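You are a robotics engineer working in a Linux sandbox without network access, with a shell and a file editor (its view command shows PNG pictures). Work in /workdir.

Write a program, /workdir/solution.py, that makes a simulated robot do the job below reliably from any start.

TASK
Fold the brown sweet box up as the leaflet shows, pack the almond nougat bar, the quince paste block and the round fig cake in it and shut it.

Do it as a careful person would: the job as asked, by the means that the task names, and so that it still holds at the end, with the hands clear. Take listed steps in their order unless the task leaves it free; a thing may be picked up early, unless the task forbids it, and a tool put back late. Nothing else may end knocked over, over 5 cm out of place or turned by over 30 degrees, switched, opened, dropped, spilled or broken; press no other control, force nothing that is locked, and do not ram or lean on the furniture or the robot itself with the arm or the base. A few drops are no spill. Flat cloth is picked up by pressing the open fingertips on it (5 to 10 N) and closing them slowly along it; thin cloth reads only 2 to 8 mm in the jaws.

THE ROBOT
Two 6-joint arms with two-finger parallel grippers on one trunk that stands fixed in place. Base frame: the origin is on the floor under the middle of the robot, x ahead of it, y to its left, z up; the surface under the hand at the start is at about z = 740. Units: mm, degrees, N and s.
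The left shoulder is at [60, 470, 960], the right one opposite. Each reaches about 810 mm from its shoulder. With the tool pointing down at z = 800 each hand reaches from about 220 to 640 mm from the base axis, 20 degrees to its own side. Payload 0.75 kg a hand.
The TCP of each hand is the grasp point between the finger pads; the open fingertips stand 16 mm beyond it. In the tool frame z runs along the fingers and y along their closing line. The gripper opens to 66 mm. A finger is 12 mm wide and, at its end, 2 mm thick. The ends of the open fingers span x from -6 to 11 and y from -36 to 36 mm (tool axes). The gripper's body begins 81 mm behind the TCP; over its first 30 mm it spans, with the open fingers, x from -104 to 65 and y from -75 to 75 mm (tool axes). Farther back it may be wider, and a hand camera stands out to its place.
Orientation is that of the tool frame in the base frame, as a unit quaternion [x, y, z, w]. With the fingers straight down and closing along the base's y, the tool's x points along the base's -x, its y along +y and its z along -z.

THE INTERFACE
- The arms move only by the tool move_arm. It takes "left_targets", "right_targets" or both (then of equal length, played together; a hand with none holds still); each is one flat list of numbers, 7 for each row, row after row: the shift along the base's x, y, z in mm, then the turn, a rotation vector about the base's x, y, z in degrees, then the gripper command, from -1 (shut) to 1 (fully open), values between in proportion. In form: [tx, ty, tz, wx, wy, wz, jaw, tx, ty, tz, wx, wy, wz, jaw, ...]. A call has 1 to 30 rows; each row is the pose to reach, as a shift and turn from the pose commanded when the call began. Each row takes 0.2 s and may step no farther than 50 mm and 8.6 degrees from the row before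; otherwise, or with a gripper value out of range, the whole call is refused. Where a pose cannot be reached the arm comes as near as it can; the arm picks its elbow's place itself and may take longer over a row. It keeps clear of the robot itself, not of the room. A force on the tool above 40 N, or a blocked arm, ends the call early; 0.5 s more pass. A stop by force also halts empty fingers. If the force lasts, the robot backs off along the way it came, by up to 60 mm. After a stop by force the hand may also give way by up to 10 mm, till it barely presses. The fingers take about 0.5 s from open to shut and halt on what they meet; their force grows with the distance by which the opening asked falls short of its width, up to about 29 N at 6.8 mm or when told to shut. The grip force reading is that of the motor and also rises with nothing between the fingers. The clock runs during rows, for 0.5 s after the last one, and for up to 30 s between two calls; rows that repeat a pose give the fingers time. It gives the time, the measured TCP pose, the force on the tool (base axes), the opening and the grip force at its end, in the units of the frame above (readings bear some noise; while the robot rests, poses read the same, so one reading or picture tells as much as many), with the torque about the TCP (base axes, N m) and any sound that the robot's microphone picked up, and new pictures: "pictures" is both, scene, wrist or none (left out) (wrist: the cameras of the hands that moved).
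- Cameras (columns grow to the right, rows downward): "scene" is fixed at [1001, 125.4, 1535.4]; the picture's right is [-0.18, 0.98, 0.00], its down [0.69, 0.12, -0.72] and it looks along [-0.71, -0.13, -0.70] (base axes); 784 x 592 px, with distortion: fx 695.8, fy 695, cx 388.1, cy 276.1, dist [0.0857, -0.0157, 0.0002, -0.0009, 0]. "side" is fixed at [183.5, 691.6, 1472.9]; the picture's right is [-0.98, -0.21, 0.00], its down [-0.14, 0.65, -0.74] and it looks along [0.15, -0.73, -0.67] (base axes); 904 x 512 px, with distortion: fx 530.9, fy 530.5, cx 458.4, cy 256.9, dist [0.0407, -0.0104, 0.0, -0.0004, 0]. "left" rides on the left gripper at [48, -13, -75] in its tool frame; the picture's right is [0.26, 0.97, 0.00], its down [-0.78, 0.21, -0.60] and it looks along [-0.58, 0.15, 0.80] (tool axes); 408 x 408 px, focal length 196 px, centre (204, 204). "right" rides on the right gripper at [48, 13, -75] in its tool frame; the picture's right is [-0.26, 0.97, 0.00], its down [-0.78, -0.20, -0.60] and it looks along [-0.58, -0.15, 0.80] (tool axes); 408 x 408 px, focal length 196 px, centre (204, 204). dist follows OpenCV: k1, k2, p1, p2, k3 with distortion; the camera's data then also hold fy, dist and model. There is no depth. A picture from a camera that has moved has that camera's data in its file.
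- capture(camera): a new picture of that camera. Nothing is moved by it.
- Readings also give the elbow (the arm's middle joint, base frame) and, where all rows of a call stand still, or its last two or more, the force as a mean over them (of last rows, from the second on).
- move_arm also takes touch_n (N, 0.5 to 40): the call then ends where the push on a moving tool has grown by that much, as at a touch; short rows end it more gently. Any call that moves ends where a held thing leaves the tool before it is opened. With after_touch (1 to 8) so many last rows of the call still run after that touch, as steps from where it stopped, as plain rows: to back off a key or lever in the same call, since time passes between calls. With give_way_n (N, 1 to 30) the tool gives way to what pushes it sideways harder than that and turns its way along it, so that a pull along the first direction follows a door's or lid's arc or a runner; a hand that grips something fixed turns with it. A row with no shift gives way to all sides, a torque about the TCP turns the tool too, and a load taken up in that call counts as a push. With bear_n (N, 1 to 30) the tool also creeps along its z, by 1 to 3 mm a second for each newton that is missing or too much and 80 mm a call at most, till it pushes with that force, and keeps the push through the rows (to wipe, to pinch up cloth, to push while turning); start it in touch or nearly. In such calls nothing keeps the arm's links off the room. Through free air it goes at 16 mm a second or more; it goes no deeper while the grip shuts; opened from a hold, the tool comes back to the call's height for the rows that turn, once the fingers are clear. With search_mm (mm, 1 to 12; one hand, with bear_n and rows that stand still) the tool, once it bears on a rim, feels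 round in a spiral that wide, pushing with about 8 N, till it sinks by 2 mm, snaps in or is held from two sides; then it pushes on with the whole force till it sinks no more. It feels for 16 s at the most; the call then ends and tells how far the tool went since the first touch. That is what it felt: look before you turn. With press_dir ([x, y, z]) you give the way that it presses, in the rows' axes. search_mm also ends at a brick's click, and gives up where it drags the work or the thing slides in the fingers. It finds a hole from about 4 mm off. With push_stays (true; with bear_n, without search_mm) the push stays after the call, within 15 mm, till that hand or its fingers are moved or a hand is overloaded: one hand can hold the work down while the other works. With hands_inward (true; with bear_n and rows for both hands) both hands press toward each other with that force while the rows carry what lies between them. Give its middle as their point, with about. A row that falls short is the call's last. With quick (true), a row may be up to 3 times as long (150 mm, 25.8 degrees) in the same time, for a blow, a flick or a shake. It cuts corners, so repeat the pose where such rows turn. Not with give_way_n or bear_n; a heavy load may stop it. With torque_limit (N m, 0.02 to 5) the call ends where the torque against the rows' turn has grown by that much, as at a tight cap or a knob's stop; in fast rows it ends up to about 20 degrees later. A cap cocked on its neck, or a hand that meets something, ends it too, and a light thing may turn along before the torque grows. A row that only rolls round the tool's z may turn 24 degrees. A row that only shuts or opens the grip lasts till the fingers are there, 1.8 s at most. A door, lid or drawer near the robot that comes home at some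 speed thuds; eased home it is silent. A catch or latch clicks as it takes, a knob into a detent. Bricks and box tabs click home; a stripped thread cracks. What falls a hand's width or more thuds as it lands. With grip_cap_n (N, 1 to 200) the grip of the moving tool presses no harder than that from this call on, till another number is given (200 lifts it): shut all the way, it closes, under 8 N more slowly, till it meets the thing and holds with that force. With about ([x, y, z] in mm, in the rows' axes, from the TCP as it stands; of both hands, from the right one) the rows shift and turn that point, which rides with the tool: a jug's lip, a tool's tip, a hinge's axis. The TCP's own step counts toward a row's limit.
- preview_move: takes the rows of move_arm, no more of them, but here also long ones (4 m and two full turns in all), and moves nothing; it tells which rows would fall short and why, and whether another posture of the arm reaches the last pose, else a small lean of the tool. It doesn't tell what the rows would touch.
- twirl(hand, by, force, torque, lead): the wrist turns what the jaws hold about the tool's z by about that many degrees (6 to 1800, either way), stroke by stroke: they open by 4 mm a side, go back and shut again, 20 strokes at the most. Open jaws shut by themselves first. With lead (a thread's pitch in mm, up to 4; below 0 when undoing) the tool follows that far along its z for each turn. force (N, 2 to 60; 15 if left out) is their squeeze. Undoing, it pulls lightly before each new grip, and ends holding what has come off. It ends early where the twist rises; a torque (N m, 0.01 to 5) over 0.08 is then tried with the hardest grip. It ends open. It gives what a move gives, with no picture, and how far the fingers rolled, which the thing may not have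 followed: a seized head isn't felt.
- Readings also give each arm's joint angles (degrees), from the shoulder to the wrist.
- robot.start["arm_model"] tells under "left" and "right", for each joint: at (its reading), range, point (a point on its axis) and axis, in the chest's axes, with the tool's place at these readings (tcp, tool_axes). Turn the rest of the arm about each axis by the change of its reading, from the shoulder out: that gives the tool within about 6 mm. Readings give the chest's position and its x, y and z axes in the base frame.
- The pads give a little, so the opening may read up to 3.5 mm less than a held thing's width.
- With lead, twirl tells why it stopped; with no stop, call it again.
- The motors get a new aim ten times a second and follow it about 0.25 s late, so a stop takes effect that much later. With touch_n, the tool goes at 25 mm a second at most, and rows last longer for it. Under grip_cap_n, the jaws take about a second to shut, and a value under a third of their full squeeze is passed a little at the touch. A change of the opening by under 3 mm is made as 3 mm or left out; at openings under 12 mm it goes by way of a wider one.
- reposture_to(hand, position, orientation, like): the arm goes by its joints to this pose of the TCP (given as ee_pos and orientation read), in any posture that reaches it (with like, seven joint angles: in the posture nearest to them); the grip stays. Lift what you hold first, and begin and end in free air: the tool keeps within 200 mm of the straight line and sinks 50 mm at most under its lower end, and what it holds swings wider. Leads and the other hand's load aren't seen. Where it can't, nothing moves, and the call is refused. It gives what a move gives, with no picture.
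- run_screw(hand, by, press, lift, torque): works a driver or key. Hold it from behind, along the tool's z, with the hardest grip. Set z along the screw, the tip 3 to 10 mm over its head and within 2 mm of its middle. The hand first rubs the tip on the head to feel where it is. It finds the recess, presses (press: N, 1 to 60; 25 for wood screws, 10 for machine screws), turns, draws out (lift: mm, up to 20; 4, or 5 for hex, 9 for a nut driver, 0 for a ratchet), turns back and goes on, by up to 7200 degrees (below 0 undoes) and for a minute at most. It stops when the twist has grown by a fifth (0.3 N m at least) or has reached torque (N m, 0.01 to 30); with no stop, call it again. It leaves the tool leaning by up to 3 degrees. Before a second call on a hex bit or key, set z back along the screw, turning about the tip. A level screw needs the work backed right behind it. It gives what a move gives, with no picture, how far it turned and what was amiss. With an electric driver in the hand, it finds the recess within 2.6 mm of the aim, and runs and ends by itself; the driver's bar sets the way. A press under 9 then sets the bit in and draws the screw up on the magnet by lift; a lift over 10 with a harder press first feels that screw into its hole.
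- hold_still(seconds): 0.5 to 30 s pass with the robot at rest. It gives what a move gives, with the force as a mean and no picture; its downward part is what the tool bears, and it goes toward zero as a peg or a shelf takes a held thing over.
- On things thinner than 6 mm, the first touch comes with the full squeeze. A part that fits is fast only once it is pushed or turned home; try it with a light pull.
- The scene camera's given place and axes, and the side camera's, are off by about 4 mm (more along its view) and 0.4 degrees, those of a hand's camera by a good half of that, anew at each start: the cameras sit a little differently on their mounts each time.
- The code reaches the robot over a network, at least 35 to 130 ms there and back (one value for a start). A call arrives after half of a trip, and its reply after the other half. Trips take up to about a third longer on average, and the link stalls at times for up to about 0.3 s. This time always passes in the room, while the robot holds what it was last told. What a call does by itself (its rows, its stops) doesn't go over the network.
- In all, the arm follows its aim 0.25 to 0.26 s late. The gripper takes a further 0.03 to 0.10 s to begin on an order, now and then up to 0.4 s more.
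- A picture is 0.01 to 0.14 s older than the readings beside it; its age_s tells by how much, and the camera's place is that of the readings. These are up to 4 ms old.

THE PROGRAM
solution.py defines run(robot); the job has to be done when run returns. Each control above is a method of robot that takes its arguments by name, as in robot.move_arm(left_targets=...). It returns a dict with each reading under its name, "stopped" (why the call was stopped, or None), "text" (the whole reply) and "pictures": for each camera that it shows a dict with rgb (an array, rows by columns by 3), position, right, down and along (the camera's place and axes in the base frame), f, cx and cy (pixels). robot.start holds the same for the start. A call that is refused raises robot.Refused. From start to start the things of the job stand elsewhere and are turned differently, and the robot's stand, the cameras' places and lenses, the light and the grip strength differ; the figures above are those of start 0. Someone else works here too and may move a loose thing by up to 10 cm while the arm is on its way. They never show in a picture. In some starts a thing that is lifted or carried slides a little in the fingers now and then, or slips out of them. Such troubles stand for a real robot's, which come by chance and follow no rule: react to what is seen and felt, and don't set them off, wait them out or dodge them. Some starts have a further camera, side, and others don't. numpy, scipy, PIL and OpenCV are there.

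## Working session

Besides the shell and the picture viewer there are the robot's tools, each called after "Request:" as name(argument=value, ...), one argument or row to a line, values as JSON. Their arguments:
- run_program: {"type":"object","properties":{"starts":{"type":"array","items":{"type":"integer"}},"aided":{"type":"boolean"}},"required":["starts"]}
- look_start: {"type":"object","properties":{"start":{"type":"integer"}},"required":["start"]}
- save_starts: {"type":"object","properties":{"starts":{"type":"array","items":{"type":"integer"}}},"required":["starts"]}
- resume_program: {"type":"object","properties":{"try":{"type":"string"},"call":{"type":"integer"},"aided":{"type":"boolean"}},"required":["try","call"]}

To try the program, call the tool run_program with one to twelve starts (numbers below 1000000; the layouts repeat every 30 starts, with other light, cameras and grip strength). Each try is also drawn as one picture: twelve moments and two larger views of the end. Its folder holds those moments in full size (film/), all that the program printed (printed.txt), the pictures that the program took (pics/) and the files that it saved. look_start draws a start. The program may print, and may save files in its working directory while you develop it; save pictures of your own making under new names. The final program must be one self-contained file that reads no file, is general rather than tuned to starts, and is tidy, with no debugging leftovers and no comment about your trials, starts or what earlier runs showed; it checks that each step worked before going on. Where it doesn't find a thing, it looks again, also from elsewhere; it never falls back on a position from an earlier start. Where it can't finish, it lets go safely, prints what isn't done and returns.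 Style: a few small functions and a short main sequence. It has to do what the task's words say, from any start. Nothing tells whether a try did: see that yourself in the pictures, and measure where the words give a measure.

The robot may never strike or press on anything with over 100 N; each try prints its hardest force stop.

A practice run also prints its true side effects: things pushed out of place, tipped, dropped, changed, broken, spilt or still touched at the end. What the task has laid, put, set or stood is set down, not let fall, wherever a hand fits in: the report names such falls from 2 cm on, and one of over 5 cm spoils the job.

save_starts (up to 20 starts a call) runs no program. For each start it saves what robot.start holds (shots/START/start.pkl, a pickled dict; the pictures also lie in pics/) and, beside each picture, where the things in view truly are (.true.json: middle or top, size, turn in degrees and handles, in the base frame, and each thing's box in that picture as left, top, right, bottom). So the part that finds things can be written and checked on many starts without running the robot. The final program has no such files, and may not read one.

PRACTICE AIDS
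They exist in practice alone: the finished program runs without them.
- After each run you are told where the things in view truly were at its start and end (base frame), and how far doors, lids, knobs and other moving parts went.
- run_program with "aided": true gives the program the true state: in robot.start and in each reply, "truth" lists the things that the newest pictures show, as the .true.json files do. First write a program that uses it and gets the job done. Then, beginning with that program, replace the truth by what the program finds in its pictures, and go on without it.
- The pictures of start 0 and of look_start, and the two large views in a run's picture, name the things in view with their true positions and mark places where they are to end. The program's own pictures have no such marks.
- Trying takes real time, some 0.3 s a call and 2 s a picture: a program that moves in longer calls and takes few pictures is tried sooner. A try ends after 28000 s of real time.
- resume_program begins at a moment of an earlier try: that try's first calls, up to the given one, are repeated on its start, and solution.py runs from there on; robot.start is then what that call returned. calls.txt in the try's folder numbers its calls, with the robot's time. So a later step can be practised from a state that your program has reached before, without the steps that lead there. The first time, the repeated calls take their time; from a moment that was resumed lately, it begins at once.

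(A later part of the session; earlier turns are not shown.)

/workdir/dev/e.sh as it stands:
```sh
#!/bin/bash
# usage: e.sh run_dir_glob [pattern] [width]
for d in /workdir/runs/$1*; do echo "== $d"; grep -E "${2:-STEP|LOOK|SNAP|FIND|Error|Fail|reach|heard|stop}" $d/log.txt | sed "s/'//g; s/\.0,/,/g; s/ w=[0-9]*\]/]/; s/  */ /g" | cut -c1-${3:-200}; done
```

Request:
run_program(
  starts=[0,9,3,4,8,19,25,29],
  aided=true,
)

```text
start 0: the program ran to its end; ended at 979 s after 514 calls; force stops 0; side effects: none; picture: runs/046_start0/film.png
truly, at the start (base frame, mm): brown sweet box middle [370.0, -94.0, 741.0], turned 21.0 degrees; almond nougat bar middle [261.0, -377.0, 750.0], turned -141.0 degrees; brown sweet box inside top [369.0, -93.0, 743.0], turned 21.0 degrees; quince paste block middle [409.0, -382.0, 751.0], turned -111.0 degrees; round fig cake middle [471.0, 348.0, 751.0], turned 112.0 degrees; brown sweet box back wall middle [325.0, 21.0, 741.0], turned to -0.0 degrees (shut 90.0, open 0.0); brown sweet box right back ear middle [435.0, 63.0, 741.0], turned to 0.0 degrees (shut 90.0, open 0.0); brown sweet box lid middle [282.0, 131.0, 741.0], turned to 0.0 degrees (shut 90.0, open 0.0); brown sweet box right lid wing middle [381.0, 173.0, 741.0], turned to 0.0 degrees (shut 90.0, open 0.0); brown sweet box left back ear middle [215.0, -23.0, 741.0], turned to 0.0 degrees (shut 90.0, open 0.0); brown sweet box left lid wing middle [180.0, 95.0, 741.0], turned to 0.0 degrees (shut 90.0, open 0.0); brown sweet box right side middle [480.0, -51.0, 741.0], turned to 0.0 degrees (shut 90.0, open 0.0); brown sweet box lid flap middle [241.0, 236.0, 741.0], turned to 0.0 degrees (shut 90.0, open 0.0); brown sweet box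 left front ear middle [304.0, -251.0, 741.0], turned to -0.0 degrees (shut 90.0, open 0.0); brown sweet box inner wall middle [436.0, -264.0, 741.0], turned to -0.0 degrees (shut 90.0, open 0.0); brown sweet box left side middle [260.0, -137.0, 741.0], turned to 0.0 degrees (shut 90.0, open 0.0)
truly, at the end (base frame, mm): brown sweet box middle [375.0, -1.0, 741.0], turned 0.0 degrees; almond nougat bar middle [405.0, -4.0, 753.0], turned -90.0 degrees; brown sweet box inside top [375.0, 0.0, 743.0], turned 0.0 degrees; quince paste block middle [343.0, -36.0, 754.0], turned -89.0 degrees; round fig cake middle [345.0, 47.0, 754.0], turned 111.0 degrees; brown sweet box wall top middle [374.0, -95.0, 795.0], turned to 89.2 degrees (shut 90.0, open 0.0); brown sweet box front wall middle [374.0, -98.0, 768.0], turned to 89.5 degrees (shut 90.0, open 0.0); brown sweet box back wall middle [375.0, 96.0, 768.0], turned to 87.7 degrees (shut 90.0, open 0.0); brown sweet box left back ear middle [312.0, 92.0, 768.0], turned to 89.5 degrees (shut 90.0, open 0.0); brown sweet box inner wall middle [374.0, -91.0, 768.0], turned to 91.3 degrees (shut 90.0, open 0.0); brown sweet box lid flap middle [374.0, -87.0, 768.0], turned to 84.8 degrees (shut 90.0, open 0.0); brown sweet box right front ear middle [437.0, -95.0, 768.0], turned to 89.6 degrees (shut 90.0, open 0.0); brown sweet box right back ear middle [437.0, 92.0, 768.0], turned to 89.5 degrees (shut 90.0, open 0.0); brown sweet box lid middle [375.0, 6.0, 792.0], turned to 93.6 degrees (shut 90.0, open 0.0); brown sweet box left lid wing middle [289.0, 3.0, 771.0], turned to 93.2 degrees (shut 90.0, open 0.0); brown sweet box left side middle [283.0, -1.0, 768.0], turned to 89.5 degrees (shut 90.0, open 0.0)
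truly, parts that move: brown sweet box back wall turns from 90 (shut) to 0 (open) degrees: -0 at the start, -1 to 90.5 on the way, 87.7 at the end; brown sweet box right back ear turns from 90 (shut) to 0 (open) degrees: 0 at the start, -28.2 to 147.7 on the way, 89.5 at the end; brown sweet box lid turns from 90 (shut) to 0 (open) degrees: 0 at the start, -1 to 93.6 on the way, 93.6 at the end; brown sweet box right lid wing turns from 90 (shut) to 0 (open) degrees: 0 at the start, 0 to 159.8 on the way, 92.9 at the end; brown sweet box left back ear turns from 90 (shut) to 0 (open) degrees: 0 at the start, -48.4 to 148.7 on the way, 89.5 at the end; brown sweet box left lid wing turns from 90 (shut) to 0 (open) degrees: 0 at the start, 0 to 160 on the way, 93.2 at the end; brown sweet box right side turns from 90 (shut) to 0 (open) degrees: 0 at the start, 0 to 147 on the way, 89.4 at the end; brown sweet box lid flap turns from 90 (shut) to 0 (open) degrees: 0 at the start, -1.4 to 116.8 on the way, 84.8 at the end

start 9: the program ran to its end; ended at 882 s after 470 calls; force stops 0; side effects: none; picture: runs/046_start9/film.png
truly, at the start (base frame, mm): brown sweet box middle [445.0, 35.0, 741.0], turned 155.0 degrees; almond nougat bar middle [319.0, -450.0, 750.0], turned 106.0 degrees; brown sweet box inside top [444.0, 33.0, 743.0], turned 155.0 degrees; quince paste block middle [468.0, -480.0, 751.0], turned -117.0 degrees; round fig cake middle [516.0, 361.0, 751.0], turned -169.0 degrees; brown sweet box lid middle [343.0, -184.0, 741.0], turned to 0.0 degrees (shut 90.0, open 0.0); brown sweet box right side middle [337.0, 84.0, 741.0], turned to 0.0 degrees (shut 90.0, open 0.0); brown sweet box left lid wing middle [440.0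, -233.0, 741.0], turned to 0.0 degrees (shut 90.0, open 0.0); brown sweet box lid flap middle [296.0, -287.0, 741.0], turned to 0.0 degrees (shut 90.0, open 0.0); brown sweet box right back ear middle [286.0, -27.0, 741.0], turned to 0.0 degrees (shut 90.0, open 0.0); brown sweet box right lid wing middle [244.0, -142.0, 741.0], turned to 0.0 degrees (shut 90.0, open 0.0); brown sweet box back wall middle [393.0, -77.0, 741.0], turned to -0.0 degrees (shut 90.0, open 0.0); brown sweet box right front ear middle [389.0, 195.0, 741.0], turned to -0.0 degrees (shut 90.0, open 0.0); brown sweet box left back ear middle [500.0, -126.0, 741.0], turned to 0.0 degrees (shut 90.0, open 0.0); brown sweet box front wall middle [496.0, 146.0, 741.0], turned to -0.0 degrees (shut 90.0, open 0.0); brown sweet box wall top middle [509.0, 174.0, 741.0], turned to -0.0 degrees (shut 90.0, open 0.0)
truly, at the end (base frame, mm): brown sweet box wall top middle [366.0, 92.0, 795.0], turned to 90.2 degrees (shut 90.0, open 0.0); brown sweet box back wall middle [369.0, -99.0, 768.0], turned to 88.0 degrees (shut 90.0, open 0.0); brown sweet box front wall middle [366.0, 95.0, 768.0], turned to 89.5 degrees (shut 90.0, open 0.0); brown sweet box inner wall middle [366.0, 89.0, 768.0], turned to 90.3 degrees (shut 90.0, open 0.0); brown sweet box lid flap middle [366.0, 84.0, 767.0], turned to 84.6 degrees (shut 90.0, open 0.0); brown sweet box lid middle [368.0, -9.0, 792.0], turned to 93.8 degrees (shut 90.0, open 0.0); brown sweet box right lid wing middle [282.0, -7.0, 771.0], turned to 94.0 degrees (shut 90.0, open 0.0); brown sweet box right side middle [276.0, -3.0, 768.0], turned to 90.2 degrees (shut 90.0, open 0.0); brown sweet box left lid wing middle [454.0, -4.0, 771.0], turned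 to 91.3 degrees (shut 90.0, open 0.0); sweet box leaflet middle [723.0, -209.0, 873.0], turned -95.0 degrees; brown sweet box left side middle [459.0, 0.0, 768.0], turned to 89.5 degrees (shut 90.0, open 0.0)
truly, parts that move: brown sweet box lid turns from 90 (shut) to 0 (open) degrees: 0 at the start, -0.3 to 93.8 on the way, 93.8 at the end; brown sweet box right side turns from 90 (shut) to 0 (open) degrees: 0 at the start, 0 to 151.8 on the way, 90.2 at the end; brown sweet box left lid wing turns from 90 (shut) to 0 (open) degrees: 0 at the start, 0 to 158.1 on the way, 91.3 at the end; brown sweet box lid flap turns from 90 (shut) to 0 (open) degrees: 0 at the start, -1.4 to 115.9 on the way, 84.6 at the end; brown sweet box right back ear turns from 90 (shut) to 0 (open) degrees: 0 at the start, -47.9 to 151 on the way, 89.5 at the end; brown sweet box right lid wing turns from 90 (shut) to 0 (open) degrees: 0 at the start, 0 to 161.8 on the way, 94 at the end; brown sweet box back wall turns from 90 (shut) to 0 (open) degrees: -0 at the start, -1.5 to 90.5 on the way, 88 at the end; brown sweet box right front ear turns from 90 (shut) to 0 (open) degrees: -0 at the start, -48 to 136.8 on the way, 89.6 at the end

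start 3: the program ran to its end; ended at 822 s after 418 calls; force stops 0; side effects: none; picture: runs/046_start3/film.png
truly, at the start (base frame, mm): brown sweet box middle [395.0, -99.0, 741.0], turned 28.0 degrees; almond nougat bar middle [228.0, -322.0, 750.0], turned 173.0 degrees; brown sweet box inside top [394.0, -97.0, 743.0], turned 28.0 degrees; quince paste block middle [313.0, -458.0, 751.0], turned 77.0 degrees; round fig cake middle [386.0, 429.0, 751.0], turned -74.0 degrees; brown sweet box back wall middle [336.0, 10.0, 741.0], turned to -0.0 degrees (shut 90.0, open 0.0); brown sweet box right back ear middle [441.0, 65.0, 741.0], turned to 0.0 degrees (shut 90.0, open 0.0); brown sweet box lid middle [281.0, 114.0, 741.0], turned to -0.0 degrees (shut 90.0, open 0.0); brown sweet box left front ear middle [349.0, -263.0, 741.0], turned to -0.0 degrees (shut 90.0, open 0.0); brown sweet box left back ear middle [233.0, -47.0, 741.0], turned to 0.0 degrees (shut 90.0, open 0.0); brown sweet box right lid wing middle [374.0, 168.0, 741.0], turned to 0.0 degrees (shut 90.0, open 0.0); brown sweet box right side middle [499.0, -43.0, 741.0], turned to -0.0 degrees (shut 90.0, open 0.0); brown sweet box left lid wing middle [184.0, 66.0, 741.0], turned to 0.0 degrees (shut 90.0, open 0.0); brown sweet box left side middle [291.0, -155.0, 741.0], turned to 0.0 degrees (shut 90.0, open 0.0); brown sweet box wall top middle [467.0, -234.0, 741.0], turned to -0.0 degrees (shut 90.0, open 0.0); brown sweet box inner wall middle [481.0, -260.0, 741.0], turned to -0.0 degrees (shut 90.0, open 0.0)
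truly, at the end (base frame, mm): brown sweet box middle [375.0, 1.0, 741.0], turned -1.0 degrees; almond nougat bar middle [408.0, 4.0, 753.0], turned 89.0 degrees; brown sweet box inside top [375.0, 3.0, 743.0], turned -1.0 degrees; quince paste block middle [343.0, -28.0, 754.0], turned 90.0 degrees; round fig cake middle [346.0, 51.0, 754.0], turned -76.0 degrees; brown sweet box wall top middle [373.0, -93.0, 795.0], turned to 89.6 degrees (shut 90.0, open 0.0); brown sweet box front wall middle [373.0, -96.0, 768.0], turned to 89.5 degrees (shut 90.0, open 0.0); brown sweet box back wall middle [376.0, 98.0, 768.0], turned to 88.7 degrees (shut 90.0, open 0.0); brown sweet box left back ear middle [314.0, 95.0, 768.0], turned to 89.5 degrees (shut 90.0, open 0.0); brown sweet box inner wall middle [373.0, -89.0, 768.0], turned to 90.9 degrees (shut 90.0, open 0.0); brown sweet box lid flap middle [373.0, -85.0, 767.0], turned to 85.5 degrees (shut 90.0, open 0.0); brown sweet box right front ear middle [436.0, -93.0, 768.0], turned to 89.6 degrees (shut 90.0, open 0.0); brown sweet box right back ear middle [438.0, 94.0, 768.0], turned to 89.5 degrees (shut 90.0, open 0.0); brown sweet box lid middle [375.0, 7.0, 792.0], turned to 93.1 degrees (shut 90.0, open 0.0); brown sweet box left lid wing middle [289.0, 5.0, 771.0], turned to 94.0 degrees (shut 90.0, open 0.0); brown sweet box left side middle [283.0, 2.0, 768.0], turned to 89.9 degrees (shut 90.0, open 0.0)
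truly, parts that move: brown sweet box back wall turns from 90 (shut) to 0 (open) degrees: -0 at the start, -1.8 to 90.5 on the way, 88.7 at the end; brown sweet box right back ear turns from 90 (shut) to 0 (open) degrees: 0 at the start, -32.1 to 146.3 on the way, 89.5 at the end; brown sweet box lid turns from 90 (shut) to 0 (open) degrees: -0 at the start, -3.1 to 93.1 on the way, 93.1 at the end; brown sweet box left front ear turns from 90 (shut) to 0 (open) degrees: -0 at the start, -52.9 to 135.3 on the way, 89.6 at the end; brown sweet box left back ear turns from 90 (shut) to 0 (open) degrees: 0 at the start, -52.8 to 152.2 on the way, 89.5 at the end; brown sweet box right lid wing turns from 90 (shut) to 0 (open) degrees: 0 at the start, 0 to 161.9 on the way, 94.2 at the end; brown sweet box right side turns from 90 (shut) to 0 (open) degrees: -0 at the start, -0 to 148 on the way, 88.8 at the end; brown sweet box left lid wing turns from 90 (shut) to 0 (open) degrees: 0 at the start, 0 to 160.9 on the way, 94 at the end

start 4: the program ran to its end; ended at 871 s after 449 calls; force stops 0; side effects: none; picture: runs/046_start4/film.png
truly, at the start (base frame, mm): brown sweet box middle [376.0, -193.0, 741.0], turned -6.0 degrees; almond nougat bar middle [474.0, -477.0, 750.0], turned 130.0 degrees; brown sweet box inside top [376.0, -191.0, 743.0], turned -6.0 degrees; quince paste block middle [321.0, -458.0, 751.0], turned 140.0 degrees; round fig cake middle [378.0, 326.0, 751.0], turned 179.0 degrees; brown sweet box left lid wing middle [294.0, 61.0, 741.0], turned to 0.0 degrees (shut 90.0, open 0.0); brown sweet box left back ear middle [271.0, -59.0, 741.0], turned to 0.0 degrees (shut 90.0, open 0.0); brown sweet box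 lid middle [401.0, 47.0, 741.0], turned to 0.0 degrees (shut 90.0, open 0.0); brown sweet box back wall middle [389.0, -71.0, 741.0], turned to -0.0 degrees (shut 90.0, open 0.0); brown sweet box inner wall middle [357.0, -375.0, 741.0], turned to -0.0 degrees (shut 90.0, open 0.0); brown sweet box left front ear middle [246.0, -303.0, 741.0], turned to -0.0 degrees (shut 90.0, open 0.0); brown sweet box wall top middle [360.0, -346.0, 741.0], turned to -0.0 degrees (shut 90.0, open 0.0); brown sweet box front wall middle [363.0, -316.0, 741.0], turned to -0.0 degrees (shut 90.0, open 0.0); brown sweet box left side middle [258.0, -181.0, 741.0], turned to 0.0 degrees (shut 90.0, open 0.0); brown sweet box lid flap middle [412.0, 160.0, 741.0], turned to 0.0 degrees (shut 90.0, open 0.0); brown sweet box right lid wing middle [509.0, 39.0, 741.0], turned to 0.0 degrees (shut 90.0, open 0.0)
truly, at the end (base frame, mm): brown sweet box middle [372.0, -3.0, 741.0], turned -1.0 degrees; almond nougat bar middle [405.0, -3.0, 753.0], turned 88.0 degrees; brown sweet box inside top [372.0, -1.0, 743.0], turned -1.0 degrees; quince paste block middle [338.0, -35.0, 754.0], turned 88.0 degrees; round fig cake middle [343.0, 45.0, 754.0], turned 178.0 degrees; brown sweet box wall top middle [370.0, -96.0, 795.0], turned to 90.3 degrees (shut 90.0, open 0.0); brown sweet box front wall middle [370.0, -100.0, 768.0], turned to 89.5 degrees (shut 90.0, open 0.0); brown sweet box back wall middle [375.0, 94.0, 768.0], turned to 89.6 degrees (shut 90.0, open 0.0); brown sweet box left back ear middle [312.0, 92.0, 768.0], turned to 89.6 degrees (shut 90.0, open 0.0); brown sweet box inner wall middle [370.0, -93.0, 768.0], turned to 90.2 degrees (shut 90.0, open 0.0); brown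 sweet box lid flap middle [370.0, -89.0, 766.0], turned to 86.2 degrees (shut 90.0, open 0.0); brown sweet box right front ear middle [432.0, -98.0, 768.0], turned to 89.6 degrees (shut 90.0, open 0.0); brown sweet box right back ear middle [437.0, 89.0, 768.0], turned to 89.6 degrees (shut 90.0, open 0.0); brown sweet box lid middle [372.0, 3.0, 791.0], turned to 92.5 degrees (shut 90.0, open 0.0); brown sweet box left lid wing middle [286.0, 2.0, 770.0], turned to 92.2 degrees (shut 90.0, open 0.0); brown sweet box left side middle [281.0, 0.0, 768.0], turned to 89.5 degrees (shut 90.0, open 0.0)
truly, parts that move: brown sweet box left lid wing turns from 90 (shut) to 0 (open) degrees: 0 at the start, 0 to 157.6 on the way, 92.2 at the end; brown sweet box left back ear turns from 90 (shut) to 0 (open) degrees: 0 at the start, -51.3 to 145.6 on the way, 89.6 at the end; brown sweet box lid turns from 90 (shut) to 0 (open) degrees: 0 at the start, -1.9 to 92.5 on the way, 92.5 at the end; brown sweet box back wall turns from 90 (shut) to 0 (open) degrees: -0 at the start, -0.2 to 90.5 on the way, 89.6 at the end; brown sweet box inner wall turns from 90 (shut) to 0 (open) degrees: -0 at the start, -0 to 111.7 on the way, 90.2 at the end; brown sweet box left front ear turns from 90 (shut) to 0 (open) degrees: -0 at the start, -51.3 to 135.1 on the way, 89.6 at the end; brown sweet box wall top turns from 90 (shut) to 0 (open) degrees: -0 at the start, -0 to 96.6 on the way, 90.3 at the end; brown sweet box front wall turns from 90 (shut) to 0 (open) degrees: -0 at the start, -0.5 to 92.9 on the way, 89.5 at the end

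start 8: the program ran to its end; ended at 266 s after 228 calls; force stops 0; side effects: none; picture: runs/046_start8/film.png
truly, at the start (base frame, mm): brown sweet box middle [446.0, -137.0, 741.0], turned 31.0 degrees; almond nougat bar middle [509.0, -474.0, 750.0], turned -123.0 degrees; brown sweet box inside top [445.0, -136.0, 743.0], turned 31.0 degrees; quince paste block middle [764.0, -363.0, 751.0], turned -128.0 degrees; round fig cake middle [430.0, 379.0, 751.0], turned -171.0 degrees; brown sweet box lid middle [321.0, 69.0, 741.0], turned to 0.0 degrees (shut 90.0, open 0.0); brown sweet box right lid wing middle [412.0, 128.0, 741.0], turned to 0.0 degrees (shut 90.0, open 0.0); brown sweet box back wall middle [382.0, -32.0, 741.0], turned to -0.0 degrees (shut 90.0, open 0.0); brown sweet box lid flap middle [262.0, 166.0, 741.0], turned to 0.0 degrees (shut 90.0, open 0.0); brown sweet box left lid wing middle [227.0, 17.0, 741.0], turned to 0.0 degrees (shut 90.0, open 0.0); brown sweet box right back ear middle [484.0, 29.0, 741.0], turned to 0.0 degrees (shut 90.0, open 0.0); brown sweet box left front ear middle [409.0, -303.0, 741.0], turned to -0.0 degrees (shut 90.0, open 0.0); brown sweet box left back ear middle [282.0, -93.0, 741.0], turned to 0.0 degrees (shut 90.0, open 0.0); brown sweet box inner wall middle [541.0, -293.0, 741.0], turned to -0.0 degrees (shut 90.0, open 0.0); brown sweet box wall top middle [526.0, -268.0, 741.0], turned to -0.0 degrees (shut 90.0, open 0.0); brown sweet box front wall middle [510.0, -242.0, 741.0], turned to -0.0 degrees (shut 90.0, open 0.0)
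truly, at the end (base frame, mm): brown sweet box middle [446.0, -137.0, 741.0], turned 31.0 degrees; almond nougat bar middle [509.0, -474.0, 750.0], turned -123.0 degrees; brown sweet box inside top [445.0, -136.0, 743.0], turned 31.0 degrees; quince paste block middle [764.0, -363.0, 751.0], turned -128.0 degrees; round fig cake middle [430.0, 379.0, 751.0], turned -171.0 degrees; brown sweet box left front ear middle [409.0, -303.0, 741.0], turned to -0.0 degrees (shut 90.0, open 0.0); brown sweet box left side middle [345.0, -198.0, 741.0], turned to 0.0 degrees (shut 90.0, open 0.0); brown sweet box wall top middle [526.0, -268.0, 741.0], turned to -0.0 degrees (shut 90.0, open 0.0); brown sweet box front wall middle [510.0, -242.0, 741.0], turned to -0.0 degrees (shut 90.0, open 0.0); brown sweet box inner wall middle [541.0, -293.0, 741.0], turned to -0.0 degrees (shut 90.0, open 0.0); brown sweet box lid flap middle [262.0, 166.0, 741.0], turned to 0.0 degrees (shut 90.0, open 0.0); brown sweet box right lid wing middle [412.0, 128.0, 741.0], turned to 0.0 degrees (shut 90.0, open 0.0); brown sweet box left back ear middle [282.0, -93.0, 741.0], turned to 0.0 degrees (shut 90.0, open 0.0); brown sweet box lid middle [321.0, 69.0, 741.0], turned to 0.0 degrees (shut 90.0, open 0.0); brown sweet box right front ear middle [611.0, -181.0, 741.0], turned to -0.0 degrees (shut 90.0, open 0.0); brown sweet box back wall middle [382.0, -32.0, 741.0], turned to -0.0 degrees (shut 90.0, open 0.0)
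truly, parts that move: brown sweet box lid turns from 90 (shut) to 0 (open) degrees: 0 at the start, 0 to 0 on the way, 0 at the end; brown sweet box right lid wing turns from 90 (shut) to 0 (open) degrees: 0 at the start, 0 to 0 on the way, 0 at the end; brown sweet box back wall turns from 90 (shut) to 0 (open) degrees: -0 at the start, -0 to -0 on the way, -0 at the end; brown sweet box lid flap turns from 90 (shut) to 0 (open) degrees: 0 at the start, 0 to 0 on the way, 0 at the end; brown sweet box left lid wing turns from 90 (shut) to 0 (open) degrees: 0 at the start, 0 to 0 on the way, 0 at the end; brown sweet box right back ear turns from 90 (shut) to 0 (open) degrees: 0 at the start, 0 to 0 on the way, 0 at the end; brown sweet box left front ear turns from 90 (shut) to 0 (open) degrees: -0 at the start, -0 to -0 on the way, -0 at the end; brown sweet box left back ear turns from 90 (shut) to 0 (open) degrees: 0 at the start, 0 to 0 on the way, 0 at the end
NOT DONE finding the sweets

start 19: the program ran to its end; ended at 460 s after 269 calls; force stops 0; side effects: none; picture: runs/046_start19/film.png
truly, at the start (base frame, mm): brown sweet box middle [404.0, -196.0, 741.0], turned -3.0 degrees; almond nougat bar middle [308.0, -535.0, 750.0], turned -124.0 degrees; brown sweet box inside top [404.0, -194.0, 743.0], turned -3.0 degrees; quince paste block middle [447.0, -585.0, 751.0], turned -19.0 degrees; round fig cake middle [399.0, 275.0, 751.0], turned 48.0 degrees; brown sweet box left lid wing middle [307.0, 54.0, 741.0], turned to 0.0 degrees (shut 90.0, open 0.0); brown sweet box left back ear middle [292.0, -68.0, 741.0], turned to 0.0 degrees (shut 90.0, open 0.0); brown sweet box lid middle [415.0, 45.0, 741.0], turned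 to 0.0 degrees (shut 90.0, open 0.0); brown sweet box back wall middle [409.0, -72.0, 741.0], turned to -0.0 degrees (shut 90.0, open 0.0); brown sweet box left side middle [286.0, -190.0, 741.0], turned to 0.0 degrees (shut 90.0, open 0.0); brown sweet box lid flap middle [420.0, 159.0, 741.0], turned to 0.0 degrees (shut 90.0, open 0.0); brown sweet box right lid wing middle [523.0, 44.0, 741.0], turned to 0.0 degrees (shut 90.0, open 0.0); brown sweet box right back ear middle [527.0, -79.0, 741.0], turned to 0.0 degrees (shut 90.0, open 0.0); brown sweet box inner wall middle [395.0, -378.0, 741.0], turned to -0.0 degrees (shut 90.0, open 0.0); brown sweet box wall top middle [396.0, -349.0, 741.0], turned to -0.0 degrees (shut 90.0, open 0.0); brown sweet box front wall middle [398.0, -319.0, 741.0], turned to -0.0 degrees (shut 90.0, open 0.0)
truly, at the end (base frame, mm): brown sweet box middle [403.0, -7.0, 742.0], turned 5.0 degrees; almond nougat bar middle [308.0, -535.0, 750.0], turned -124.0 degrees; brown sweet box inside top [403.0, -6.0, 743.0], turned 5.0 degrees; quince paste block middle [447.0, -585.0, 751.0], turned -19.0 degrees; round fig cake middle [515.0, 385.0, 751.0], turned 52.0 degrees; brown sweet box lid flap middle [375.0, 346.0, 742.0], turned to 0.0 degrees (shut 90.0, open 0.0); brown sweet box lid middle [384.0, 233.0, 741.0], turned to 0.0 degrees (shut 90.0, open 0.0); brown sweet box left lid wing middle [276.0, 228.0, 742.0], turned to 0.1 degrees (shut 90.0, open 0.0); brown sweet box inner wall middle [415.0, -159.0, 807.0], turned to 1.4 degrees (shut 90.0, open 0.0); brown sweet box right lid wing middle [491.0, 245.0, 742.0], turned to 0.1 degrees (shut 90.0, open 0.0); brown sweet box wall top middle [414.0, -141.0, 784.0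], turned to 1.3 degrees (shut 90.0, open 0.0); brown sweet box left front ear middle [342.0, -112.0, 773.0], turned to 77.3 degrees (shut 90.0, open 0.0); brown sweet box front wall middle [412.0, -121.0, 762.0], turned to 48.7 degrees (shut 90.0, open 0.0); brown sweet box back wall middle [393.0, 116.0, 741.0], turned to -0.0 degrees (shut 90.0, open 0.0); brown sweet box left back ear middle [328.0, 82.0, 773.0], turned to 86.8 degrees (shut 90.0, open 0.0); brown sweet box right front ear middle [480.0, -101.0, 773.0], turned to 77.3 degrees (shut 90.0, open 0.0)
truly, parts that move: brown sweet box left lid wing turns from 90 (shut) to 0 (open) degrees: 0 at the start, 0 to 0.1 on the way, 0.1 at the end; brown sweet box left back ear turns from 90 (shut) to 0 (open) degrees: 0 at the start, -35.6 to 152.4 on the way, 86.8 at the end; brown sweet box lid turns from 90 (shut) to 0 (open) degrees: 0 at the start, 0 to 0.2 on the way, 0 at the end; brown sweet box back wall turns from 90 (shut) to 0 (open) degrees: -0 at the start, -0.2 to 4 on the way, -0 at the end; brown sweet box left side turns from 90 (shut) to 0 (open) degrees: 0 at the start, 0 to 148.7 on the way, 78.5 at the end; brown sweet box lid flap turns from 90 (shut) to 0 (open) degrees: 0 at the start, 0 to 0 on the way, 0 at the end; brown sweet box right lid wing turns from 90 (shut) to 0 (open) degrees: 0 at the start, 0 to 0.1 on the way, 0.1 at the end; brown sweet box right back ear turns from 90 (shut) to 0 (open) degrees: 0 at the start, -27.9 to 149.1 on the way, 85.1 at the end
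NOT DONE rolling in the inner wall

start 25: the program ran to its end; ended at 683 s after 361 calls; force stops 0; side effects: none; picture: runs/046_start25/film.png
truly, at the start (base frame, mm): brown sweet box middle [428.0, -77.0, 741.0], turned 43.0 degrees; almond nougat bar middle [350.0, -329.0, 750.0], turned -170.0 degrees; brown sweet box inside top [427.0, -76.0, 743.0], turned 43.0 degrees; quince paste block middle [608.0, -306.0, 751.0], turned 27.0 degrees; round fig cake middle [484.0, 477.0, 751.0], turned 124.0 degrees; brown sweet box lid middle [263.0, 99.0, 741.0], turned to 0.0 degrees (shut 90.0, open 0.0); brown sweet box right lid wing middle [340.0, 176.0, 741.0], turned to 0.0 degrees (shut 90.0, open 0.0); brown sweet box back wall middle [344.0, 13.0, 741.0], turned to -0.0 degrees (shut 90.0, open 0.0); brown sweet box right back ear middle [431.0, 93.0, 741.0], turned to 0.0 degrees (shut 90.0, open 0.0); brown sweet box left side middle [342.0, -158.0, 741.0], turned to 0.0 degrees (shut 90.0, open 0.0); brown sweet box left front ear middle [426.0, -247.0, 741.0], turned to -0.0 degrees (shut 90.0, open 0.0); brown sweet box lid flap middle [186.0, 182.0, 741.0], turned to 0.0 degrees (shut 90.0, open 0.0); brown sweet box left lid wing middle [182.0, 28.0, 741.0], turned to 0.0 degrees (shut 90.0, open 0.0); brown sweet box left back ear middle [258.0, -68.0, 741.0], turned to 0.0 degrees (shut 90.0, open 0.0); brown sweet box front wall middle [513.0, -167.0, 741.0], turned to -0.0 degrees (shut 90.0, open 0.0); brown sweet box right side middle [514.0, 4.0, 741.0], turned to 0.0 degrees (shut 90.0, open 0.0)
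truly, at the end (base frame, mm): brown sweet box middle [383.0, -28.0, 741.0], turned 9.0 degrees; almond nougat bar middle [371.0, -439.0, 750.0], turned -175.0 degrees; brown sweet box inside top [383.0, -27.0, 743.0], turned 9.0 degrees; quince paste block middle [602.0, -419.0, 751.0], turned 28.0 degrees; round fig cake middle [484.0, 477.0, 751.0], turned 124.0 degrees; brown sweet box lid flap middle [327.0, 320.0, 772.0], turned to 0.9 degrees (shut 90.0, open 0.0); brown sweet box lid middle [345.0, 209.0, 759.0], turned to -0.2 degrees (shut 90.0, open 0.0); brown sweet box right lid wing middle [451.0, 230.0, 759.0], turned to 0.2 degrees (shut 90.0, open 0.0); brown sweet box left lid wing middle [237.0, 195.0, 759.0], turned to 0.2 degrees (shut 90.0, open 0.0); brown sweet box wall top middle [398.0, -121.0, 795.0], turned to 80.8 degrees (shut 90.0, open 0.0); brown sweet box front wall middle [398.0, -124.0, 768.0], turned to 89.5 degrees (shut 90.0, open 0.0); brown sweet box inner wall middle [397.0, -117.0, 769.0], turned to 98.3 degrees (shut 90.0, open 0.0); brown sweet box back wall middle [363.0, 93.0, 745.0], turned to 6.9 degrees (shut 90.0, open 0.0); brown sweet box right back ear middle [429.0, 77.0, 768.0], turned to 84.0 degrees (shut 90.0, open 0.0); brown sweet box left back ear middle [307.0, 55.0, 768.0], turned to 87.6 degrees (shut 90.0, open 0.0); brown sweet box left side middle [293.0, -43.0, 768.0], turned to 90.2 degrees (shut 90.0, open 0.0)
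truly, parts that move: brown sweet box lid turns from 90 (shut) to 0 (open) degrees: 0 at the start, -1.5 to 15.7 on the way, -0.2 at the end; brown sweet box right lid wing turns from 90 (shut) to 0 (open) degrees: 0 at the start, 0 to 0.2 on the way, 0.2 at the end; brown sweet box back wall turns from 90 (shut) to 0 (open) degrees: -0 at the start, -1.3 to 33.1 on the way, 6.9 at the end; brown sweet box right back ear turns from 90 (shut) to 0 (open) degrees: 0 at the start, -41.3 to 147.7 on the way, 84 at the end; brown sweet box left side turns from 90 (shut) to 0 (open) degrees: 0 at the start, 0 to 151.8 on the way, 90.2 at the end; brown sweet box left front ear turns from 90 (shut) to 0 (open) degrees: -0 at the start, -47.9 to 135.8 on the way, 89.6 at the end; brown sweet box lid flap turns from 90 (shut) to 0 (open) degrees: 0 at the start, 0 to 1.2 on the way, 0.9 at the end; brown sweet box left lid wing turns from 90 (shut) to 0 (open) degrees: 0 at the start, 0 to 0.2 on the way, 0.2 at the end
NOT DONE raising the back wall

start 29: the program ran to its end; ended at 969 s after 540 calls; force stops 0; side effects: none; picture: runs/046_start29/film.png
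truly, at the start (base frame, mm): brown sweet box middle [391.0, -95.0, 741.0], turned 30.0 degrees; almond nougat bar middle [660.0, -283.0, 750.0], turned 93.0 degrees; brown sweet box inside top [390.0, -93.0, 743.0], turned 30.0 degrees; quince paste block middle [381.0, -340.0, 751.0], turned 142.0 degrees; round fig cake middle [481.0, 398.0, 751.0], turned -17.0 degrees; brown sweet box left front ear middle [351.0, -260.0, 741.0], turned to -0.0 degrees (shut 90.0, open 0.0); brown sweet box left side middle [289.0, -155.0, 741.0], turned to 0.0 degrees (shut 90.0, open 0.0); brown sweet box front wall middle [454.0, -201.0, 741.0], turned to -0.0 degrees (shut 90.0, open 0.0); brown sweet box wall top middle [469.0, -227.0, 741.0], turned to -0.0 degrees (shut 90.0, open 0.0); brown sweet box inner wall middle [484.0, -253.0, 741.0], turned to -0.0 degrees (shut 90.0, open 0.0); brown sweet box back wall middle [329.0, 11.0, 741.0], turned to -0.0 degrees (shut 90.0, open 0.0); brown sweet box lid middle [270.0, 113.0, 741.0], turned to 0.0 degrees (shut 90.0, open 0.0); brown sweet box left lid wing middle [175.0, 62.0, 741.0], turned to 0.0 degrees (shut 90.0, open 0.0); brown sweet box left back ear middle [228.0, -49.0, 741.0], turned to 0.0 degrees (shut 90.0, open 0.0); brown sweet box right lid wing middle [361.0, 171.0, 741.0], turned to 0.0 degrees (shut 90.0, open 0.0); brown sweet box right back ear middle [431.0, 70.0, 741.0], turned to 0.0 degrees (shut 90.0, open 0.0)
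truly, at the end (base frame, mm): brown sweet box middle [371.0, -3.0, 741.0], turned 0.0 degrees; almond nougat bar middle [403.0, -4.0, 753.0], turned 90.0 degrees; brown sweet box inside top [371.0, -1.0, 743.0], turned 0.0 degrees; quince paste block middle [340.0, -39.0, 754.0], turned 90.0 degrees; round fig cake middle [339.0, 47.0, 754.0], turned -16.0 degrees; brown sweet box wall top middle [371.0, -97.0, 795.0], turned to 89.2 degrees (shut 90.0, open 0.0); brown sweet box front wall middle [371.0, -100.0, 768.0], turned to 89.5 degrees (shut 90.0, open 0.0); brown sweet box inner wall middle [371.0, -93.0, 768.0], turned to 91.3 degrees (shut 90.0, open 0.0); brown sweet box lid flap middle [371.0, -89.0, 767.0], turned to 86.1 degrees (shut 90.0, open 0.0); brown sweet box back wall middle [371.0, 94.0, 768.0], turned to 89.0 degrees (shut 90.0, open 0.0); brown sweet box right front ear middle [434.0, -96.0, 768.0], turned to 89.6 degrees (shut 90.0, open 0.0); brown sweet box left back ear middle [309.0, 90.0, 768.0], turned to 89.6 degrees (shut 90.0, open 0.0); brown sweet box right back ear middle [433.0, 90.0, 768.0], turned to 89.5 degrees (shut 90.0, open 0.0); brown sweet box lid middle [371.0, 3.0, 792.0], turned to 92.6 degrees (shut 90.0, open 0.0); brown sweet box left side middle [279.0, -3.0, 768.0], turned to 89.5 degrees (shut 90.0, open 0.0); brown sweet box left lid wing middle [285.0, 0.0, 771.0], turned to 93.5 degrees (shut 90.0, open 0.0)
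truly, parts that move: brown sweet box left front ear turns from 90 (shut) to 0 (open) degrees: -0 at the start, -51.2 to 136.6 on the way, 89.6 at the end; brown sweet box left side turns from 90 (shut) to 0 (open) degrees: 0 at the start, 0 to 152.7 on the way, 89.5 at the end; brown sweet box front wall turns from 90 (shut) to 0 (open) degrees: -0 at the start, -0.8 to 94.8 on the way, 89.5 at the end; brown sweet box wall top turns from 90 (shut) to 0 (open) degrees: -0 at the start, -0 to 96.8 on the way, 89.2 at the end; brown sweet box inner wall turns from 90 (shut) to 0 (open) degrees: -0 at the start, -0 to 111.2 on the way, 91.3 at the end; brown sweet box back wall turns from 90 (shut) to 0 (open) degrees: -0 at the start, -0.6 to 90.5 on the way, 89 at the end; brown sweet box lid turns from 90 (shut) to 0 (open) degrees: 0 at the start, -3.3 to 92.6 on the way, 92.6 at the end; brown sweet box left lid wing turns from 90 (shut) to 0 (open) degrees: 0 at the start, 0 to 160.3 on the way, 93.5 at the end
```

```bash
cd /workdir; bash dev/e.sh 046_ "Failed|reach|stop" 170
```

```text
== /workdir/runs/046_start0
[266 t=517.0] l 13 tip [ -2. 259.3 125.6] miss [0. 0. 0.] w 1.9 28.5 F [-0.2 0.6 -0.3] q5 52 stopped in row 4 (left hand): the held thing left the tool; the commanded pos
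[266 t=517.0] Failed While raising the back wall: stopped in row 4 (left hand): the held thing left the tool; the commanded pose is now the measured one.
[291 t=558.2] l 13 tip [ -5.9 260. 127.8] miss [0. 0. 0.] w 1.9 29.3 F [-1. -0.4 -1.4] q5 44 stopped in row 5 (left hand): the held thing left the tool; the commanded pos
[291 t=558.2] Failed While raising the back wall: stopped in row 5 (left hand): the held thing left the tool; the commanded pose is now the measured one.
[322 t=610.5] l 13 tip [ -4.8 258.9 126.3] miss [0. 0. 0.] w 1.9 28.9 F [ 0.1 0.6 -1.1] q5 50 stopped in row 4 (left hand): the held thing left the tool; the commanded po
[322 t=610.5] Failed While raising the back wall: stopped in row 4 (left hand): the held thing left the tool; the commanded pose is now the measured one.
== /workdir/runs/046_start19
[207 t=388.7] Failed While rolling in the inner wall: the right hand has no way to [508. -46. 805.].
[225 t=410.4] Failed While rolling in the inner wall: the right hand has no way to [507. -46. 805.].
[243 t=430.5] Failed While rolling in the inner wall: the right hand has no way to [504. -46. 805.].
[261 t=450.6] Failed While rolling in the inner wall: the right hand has no way to [506. -47. 805.].
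== /workdir/runs/046_start25
[79 t=115.2] Failed While setting the almond nougat bar aside: the almond nougat bar is out of reach.
[272 t=543.2] l 13 tip [ -0.6 262. 121.3] miss [0. 0. 0.] w 1.8 33.2 F [-0.5 -1.2 -1.4] q5 51 stopped in row 3 (left hand): the held thing left the tool; the commanded po
[272 t=543.2] Failed While raising the back wall: stopped in row 3 (left hand): the held thing left the tool; the commanded pose is now the measured one.
[297 t=582.9] l 13 tip [ -4.2 260.5 124.9] miss [0. 0. 0.] w 2.0 32.7 F [-0.9 -0.2 -0.6] q5 45 stopped in row 4 (left hand): the held thing left the tool; the commanded p
[297 t=582.9] Failed While raising the back wall: stopped in row 4 (left hand): the held thing left the tool; the commanded pose is now the measured one.
[328 t=633.4] l 13 tip [ -1.8 259.4 124.8] miss [0. 0. 0.] w 2.0 33.2 F [ 0.1 0.6 -1.7] q5 52 stopped in row 4 (left hand): the held thing left the tool; the commanded po
[328 t=633.4] Failed While raising the back wall: stopped in row 4 (left hand): the held thing left the tool; the commanded pose is now the measured one.
[353 t=672.9] l 13 tip [ -6. 259.9 125.5] miss [0. 0. 0.] w 2.0 32.9 F [-0.1 -1.5 -1.1] q5 45 stopped in row 4 (left hand): the held thing left the tool; the commanded po
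[353 t=672.9] Failed While raising the back wall: stopped in row 4 (left hand): the held thing left the tool; the commanded pose is now the measured one.
== /workdir/runs/046_start29
[248 t=451.9] Failed While rolling in the inner wall: the right hand has no way to [506. -47. 805.].
[266 t=472.8] Failed While rolling in the inner wall: the right hand has no way to [505. -48. 805.].
[284 t=492.0] Failed While rolling in the inner wall: the right hand has no way to [504. -47. 805.].
[333 t=589.1] l 13 tip [ -2.8 260.5 124.3] miss [0. 0. 0.] w 1.8 30.6 F [ 1. 0.4 -2.3] q5 48 stopped in row 4 (left hand): the held thing left the tool; the commanded pos
[333 t=589.1] Failed While raising the back wall: stopped in row 4 (left hand): the held thing left the tool; the commanded pose is now the measured one.
[348 t=607.3] Failed While raising the back wall: the box has moved.
== /workdir/runs/046_start3
== /workdir/runs/046_start4
[226 t=448.0] l 13 tip [ -2.3 261.3 124.2] miss [0. 0. 0.] w 1.9 32.1 F [ 0.4 -1. -0.6] q5 48 stopped in row 4 (left hand): the held thing left the tool; the commanded po
[226 t=448.0] Failed While raising the back wall: stopped in row 4 (left hand): the held thing left the tool; the commanded pose is now the measured one.
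[251 t=488.2] l 13 tip [ -3.5 260.8 125.3] miss [0. 0. 0.] w 1.9 31.7 F [ 0.4 -0.4 0.2] q5 41 stopped in row 4 (left hand): the held thing left the tool; the commanded po
[251 t=488.2] Failed While raising the back wall: stopped in row 4 (left hand): the held thing left the tool; the commanded pose is now the measured one.
== /workdir/runs/046_start8
[79 t=93.7] Failed While finding the sweets: the quince paste block is not to be seen.
[126 t=147.7] Failed While finding the sweets: the quince paste block is not to be seen.
[173 t=201.8] Failed While finding the sweets: the quince paste block is not to be seen.
[220 t=255.9] Failed While finding the sweets: the quince paste block is not to be seen.
== /workdir/runs/046_start9
[217 t=404.4] Failed While rolling in the inner wall: the left hand has no way to [508. 53. 805.].
[266 t=502.5] r 13 tip [ 2.1 261.5 124.5] miss [0. 0. 0.] w 2.0 28.8 F [ 0.5 -0.1 -1.6] q5 50 stopped in row 4 (right hand): the held thing left the tool; the commanded p
[266 t=502.5] Failed While raising the back wall: stopped in row 4 (right hand): the held thing left the tool; the commanded pose is now the measured one.
```

```bash
cd /workdir && for r in 044_start2 044_start17 046_start3 046_start4 046_start9; do echo == $r; awk '/STEP 11/,/STEP 12/' runs/$r/log.txt | grep -E " w (1\.|2\.|3\.|0\.|4\.|1[0-9]\.)|SNAP back" | sed 's/ t=[^]]*//; s/  */ /g' | cut -c1-125; done
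```

```text
== 044_start2
[197] l 9 tip [ 0.5 268. 111.9] miss [ 0.5 2. -1.6] w 15.6 0.6 F [-2.4 0.5 0.5] 
[198] l 5 tip [ 1. 270.7 107.1] miss [ 1. 0.2 -1. ] w 3.0 4.9 F [2.3 0.1 1.3] 
[199] l 13 tip [ 0.6 203.4 187.2] miss [ 0.6 -1.1 1.2] w 3.5 6.5 F [-2.5 -1.8 -8.1] 
[200] l 16 tip [ 0.5 59.9 211.8] miss [ 0.5 0.4 -1.1] w 3.7 7.2 F [ -6.7 10.4 -10.2] 
[202] SNAP back [399.0, -6.0, 741.0] 2.0 0 {'flap': -1.8, 'back': 90.5, 'lid': 12.5, 'sideL': 89.1, 'sideR': 89.9, 'earBL': 9
[203] l 17 tip [ 2. 264.7 139.2] miss [2. 2.4 0.8] w 2.8 4.2 F [0.9 1.4 2.6] 
== 044_start17
[250] l 9 tip [ 1.1 268.9 114. ] miss [1.1 2.9 0.5] w 16.0 0.4 F [-2.4 2. 0.6] 
[251] l 5 tip [ 1.2 272.3 108.7] miss [1.2 1.8 0.6] w 3.2 4.9 F [ 2.2 -0.3 0.3] 
[252] l 13 tip [ 0.7 205.9 187.3] miss [0.7 1.4 1.3] w 3.4 5.2 F [-3.6 -0.9 -6.9] 
[253] l 16 tip [ 1.8 60. 215.5] miss [1.8 0.5 2.6] w 3.6 6.0 F [-6. 8.7 -7.5] 
[255] SNAP back [400.0, -6.0, 741.0] 2.0 0 {'flap': -1.0, 'back': 90.5, 'lid': 11.6, 'sideL': 89.5, 'sideR': 90.0, 'earBL': 9
[256] l 17 tip [ 1.6 265.1 138.1] miss [ 1.6 2.8 -0.4] w 2.8 3.5 F [-0.2 0.8 2.1] 
== 046_start3
[250] l 9 tip [ -1.1 268.8 109.6] miss [-1.1 2.8 -3.9] w 16.8 0.4 F [-2.5 2.4 0.4] q5 53 
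[251] l 5 tip [ -0.6 271.5 104.7] miss [-0.6 1. -3.4] w 3.5 5.2 F [ 0.2 0.3 -0.1] q5 54 
[252] l 13 tip [ -2. 206. 184.9] miss [-2. 1.5 -1.1] w 2.3 26.0 F [-7.2 1.2 -5.3] q5 50 
[253] l 16 tip [ -0.5 60. 213.9] miss [-0.5 0.5 1. ] w 3.5 8.1 F [ -7.1 10.7 -10.1] q5 53 
[255] SNAP back [399.0, -6.0, 741.0] 4.0 0 {'back': 90.5, 'lid': 11.4, 'sideR': 89.3, 'sideL': 90.0, 'earBR': 90.0, 'earBL': 
[256] l 17 tip [ -0.7 262.6 139.2] miss [-0.7 0.3 0.8] w 2.7 4.3 F [-0.6 -0.5 0.6] q5 50 
== 046_start4
[224] l 9 tip [ -0.3 268.6 112.3] miss [-0.3 2.6 -1.2] w 16.4 1.3 F [-2.3 1.4 0.4] q5 51 
[225] l 5 tip [ -0.2 270.2 108.2] miss [-0.2 -0.3 0. ] w 2.2 32.0 F [ 1.9 -1.3 1.3] q5 51 
[226] l 13 tip [ -2.3 261.3 124.2] miss [0. 0. 0.] w 1.9 32.1 F [ 0.4 -1. -0.6] q5 48 stopped in row 4 (left hand): the held 
[229] l 3 tip [ -3.6 260.8 124.2] miss [-1.3 -0.5 -0. ] w 17.1 0.3 F [2.1 0.5 0.4] q5 53 
[249] l 9 tip [ -0. 267.8 112.8] miss [-0. 1.8 -0.7] w 16.1 0.4 F [-3.4 2. 1.1] q5 45 
[250] l 5 tip [ 0.5 269. 110.2] miss [ 0.5 -1.5 2.1] w 2.2 32.3 F [ 3.1 -3.5 0.1] q5 45 
[251] l 13 tip [ -3.5 260.8 125.3] miss [0. 0. 0.] w 1.9 31.7 F [ 0.4 -0.4 0.2] q5 41 stopped in row 4 (left hand): the held 
[254] l 3 tip [ -4.6 261.3 124.3] miss [-1.1 0.5 -1. ] w 17.1 0.8 F [-0.7 0.6 -3.2] q5 47 
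[280] l 9 tip [ -0.4 267.2 112.5] miss [-0.4 1.2 -1. ] w 16.7 0.7 F [-2.7 2.2 2.5] q5 50 
[281] l 5 tip [ 0.2 270.4 106.4] miss [ 0.2 -0.1 -1.8] w 3.1 7.0 F [0.6 0.2 2. ] q5 50 
[282] l 13 tip [ -0.4 205.2 187.1] miss [-0.4 0.7 1.1] w 3.1 6.4 F [-4.2 -0.7 -5.4] q5 46 
[283] l 16 tip [ -1.4 59.9 213.3] miss [-1.4 0.4 0.4] w 3.4 7.4 F [-6.5 10. -7.5] q5 48 
[285] SNAP back [397.0, -10.0, 741.0] 5.0 0 {'flap': -1.1, 'back': 90.5, 'lid': 11.7, 'sideL': 88.7, 'sideR': 89.7, 'earBL': 
[286] l 17 tip [ 1. 263.6 138.1] miss [ 1. 1.3 -0.4] w 2.8 4.4 F [-2.1 1.6 3.5] q5 46 
== 046_start9
[264] r 9 tip [ -0.4 268.1 113.4] miss [-0.4 2.1 -0. ] w 16.2 0.0 F [-2.2 -2.2 1.3] q5 53 
[265] r 5 tip [ -0.3 270.2 108.2] miss [-0.3 -0.4 0.1] w 2.2 28.8 F [-0.2 -0.4 3.1] q5 53 
[266] r 13 tip [ 2.1 261.5 124.5] miss [0. 0. 0.] w 2.0 28.8 F [ 0.5 -0.1 -1.6] q5 50 stopped in row 4 (right hand): the held
[269] r 3 tip [ 2.5 261.4 124.7] miss [ 0.4 -0.1 0.2] w 17.1 0.1 F [-1. 0.7 -1.9] q5 54 
[295] r 9 tip [ 0.2 267.4 113.2] miss [ 0.2 1.4 -0.3] w 16.5 0.3 F [-3.2 -1.5 0.7] q5 55 
[296] r 5 tip [ 0.3 269.7 108.4] miss [ 0.3 -0.8 0.3] w 3.1 5.9 F [2.1 0.8 0.5] q5 56 
[297] r 13 tip [ 0.6 205. 186. ] miss [ 0.6 0.6 -0. ] w 3.4 6.6 F [ -1.9 1.5 -10.1] q5 52 
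[298] r 16 tip [ -0.8 60. 214.5] miss [-0.8 0.6 1.6] w 3.4 7.1 F [-5.5 -8.5 -8.1] q5 54 
[300] SNAP back [396.0, -5.0, 741.0] 177.0 0 {'flap': -1.4, 'back': 90.5, 'lid': 12.0, 'sideR': 90.3, 'sideL': 89.0, 'earBR':
[301] r 17 tip [ 0.1 262.6 138.5] miss [0.1 0.3 0.1] w 2.8 5.2 F [-1. -1.6 2.6] q5 52 
```

```bash
cd /workdir && grep "FIND paste" runs/046_start8/log.txt | head -10 | cut -c1-150; ls runs/046_start8/ | grep -E "v00[4-7]._(right|scene|side)" | tr '\n' ' '; cat dev/show.py | head -20
```

```text
[58 t=69.9 w=83] FIND paste 9 [583. 661.] 2.5 0.45 err [-181.  1024.   -49.5  751.     0. ]
[58 t=69.9 w=83] FIND paste 9 [ 492. -484.] 57.5 0.41 err [-272.  -121.     5.5  751.     0. ]
[63 t=74.7 w=88] FIND paste ['scene', 'side', 'left'] [434. 374.] 152.5 0.25 err [-330.   737.   -79.5  751.     0. ]
[63 t=74.7 w=88] FIND paste ['scene', 'side', 'right'] [ 744. -361.] 85.0 0.31 err [-20.   2.  33. 751.   0.]
[68 t=79.1 w=93] FIND paste ['scene', 'side', 'left'] [582. 660.] 0.0 0.43 err [-182. 1023.  -52.  751.    0.]
[68 t=79.1 w=93] FIND paste ['scene', 'side', 'right'] [ 742. -363.] 90.0 0.34 err [-22.   0.  38. 751.   0.]
[73 t=84.6 w=99] FIND paste ['scene', 'side', 'left'] [426. 386.] 57.5 0.21 err [-338.   749.     5.5  751.     0. ]
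[73 t=84.6 w=99] FIND paste ['scene', 'side', 'right'] [ 512. -452.] 55.0 0.37 err [-252.  -89.    3.  751.    0.]
[79 t=93.7 w=107] FIND paste ['scene', 'side', 'left'] [593. 156.] 72.5 0.24 err [-171.   519.    20.5  751.     0. ]
[79 t=93.7 w=107] FIND paste ['scene', 'side', 'right'] [ 491. -485.] 57.5 0.4 err [-273.  -122.     5.5  751.     0. ]
v0040_side.pkl v0041_right.pkl v0044_scene.pkl v0045_side.pkl v0047_right.pkl v0050_scene.pkl v0051_side.pkl v0053_right.pkl v0055_scene.pkl v0056_side.pkl v0058_right.pkl v0060_scene.pkl v0061_side.pkl v0063_right.pkl v0065_scene.pkl v0066_side.pkl v0068_right.pkl v0070_scene.pkl v0071_side.pkl v0073_right.pkl v0076_scene.pkl v0077_side.pkl v0079_right.pkl import sys; sys.path.insert(0,'/workdir/dev')
from lib import *
# usage: show.py run cols [crop x0,y0,x1,y1|-] scale n...
run=sys.argv[1]; run=sorted(glob.glob('/workdir/runs/*'))[-1] if run=='-' else glob.glob(f'/workdir/runs/{run}*')[0]
cols=int(sys.argv[2]); crop=sys.argv[3]; sc=float(sys.argv[4]); ims=[];lab=[]
for n in sys.argv[5:]:
    f=glob.glob(f'{run}/v{int(n):04d}_*.pkl')[0]; name,pic,q,T,st=pickle.load(open(f,'rb')); im=pic['rgb'][:,:,::-1]
    if q is None:
        b=st[0][:3]; cam=camera_pose(pic); c=project(pic,cam,b+[0,0,20]); k=408/(460*pic['f']/np.linalg.norm(cam[:3,3]-b))
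        im=cv2.warpAffine(im,np.array([[k,0,204-k*c[0]],[0,k,204-k*c[1]]]),(408,408),flags=cv2.INTER_CUBIC)
    if crop!='-': x0,y0,x1,y1=map(int,crop.split(',')); im=im[y0:y1,x0:x1]
    ims.append(cv2.resize(im,None,fx=sc,fy=sc,interpolation=cv2.INTER_CUBIC)); lab.append(n)
mont(ims,'/workdir/m1.png',cols,1,lab)
```

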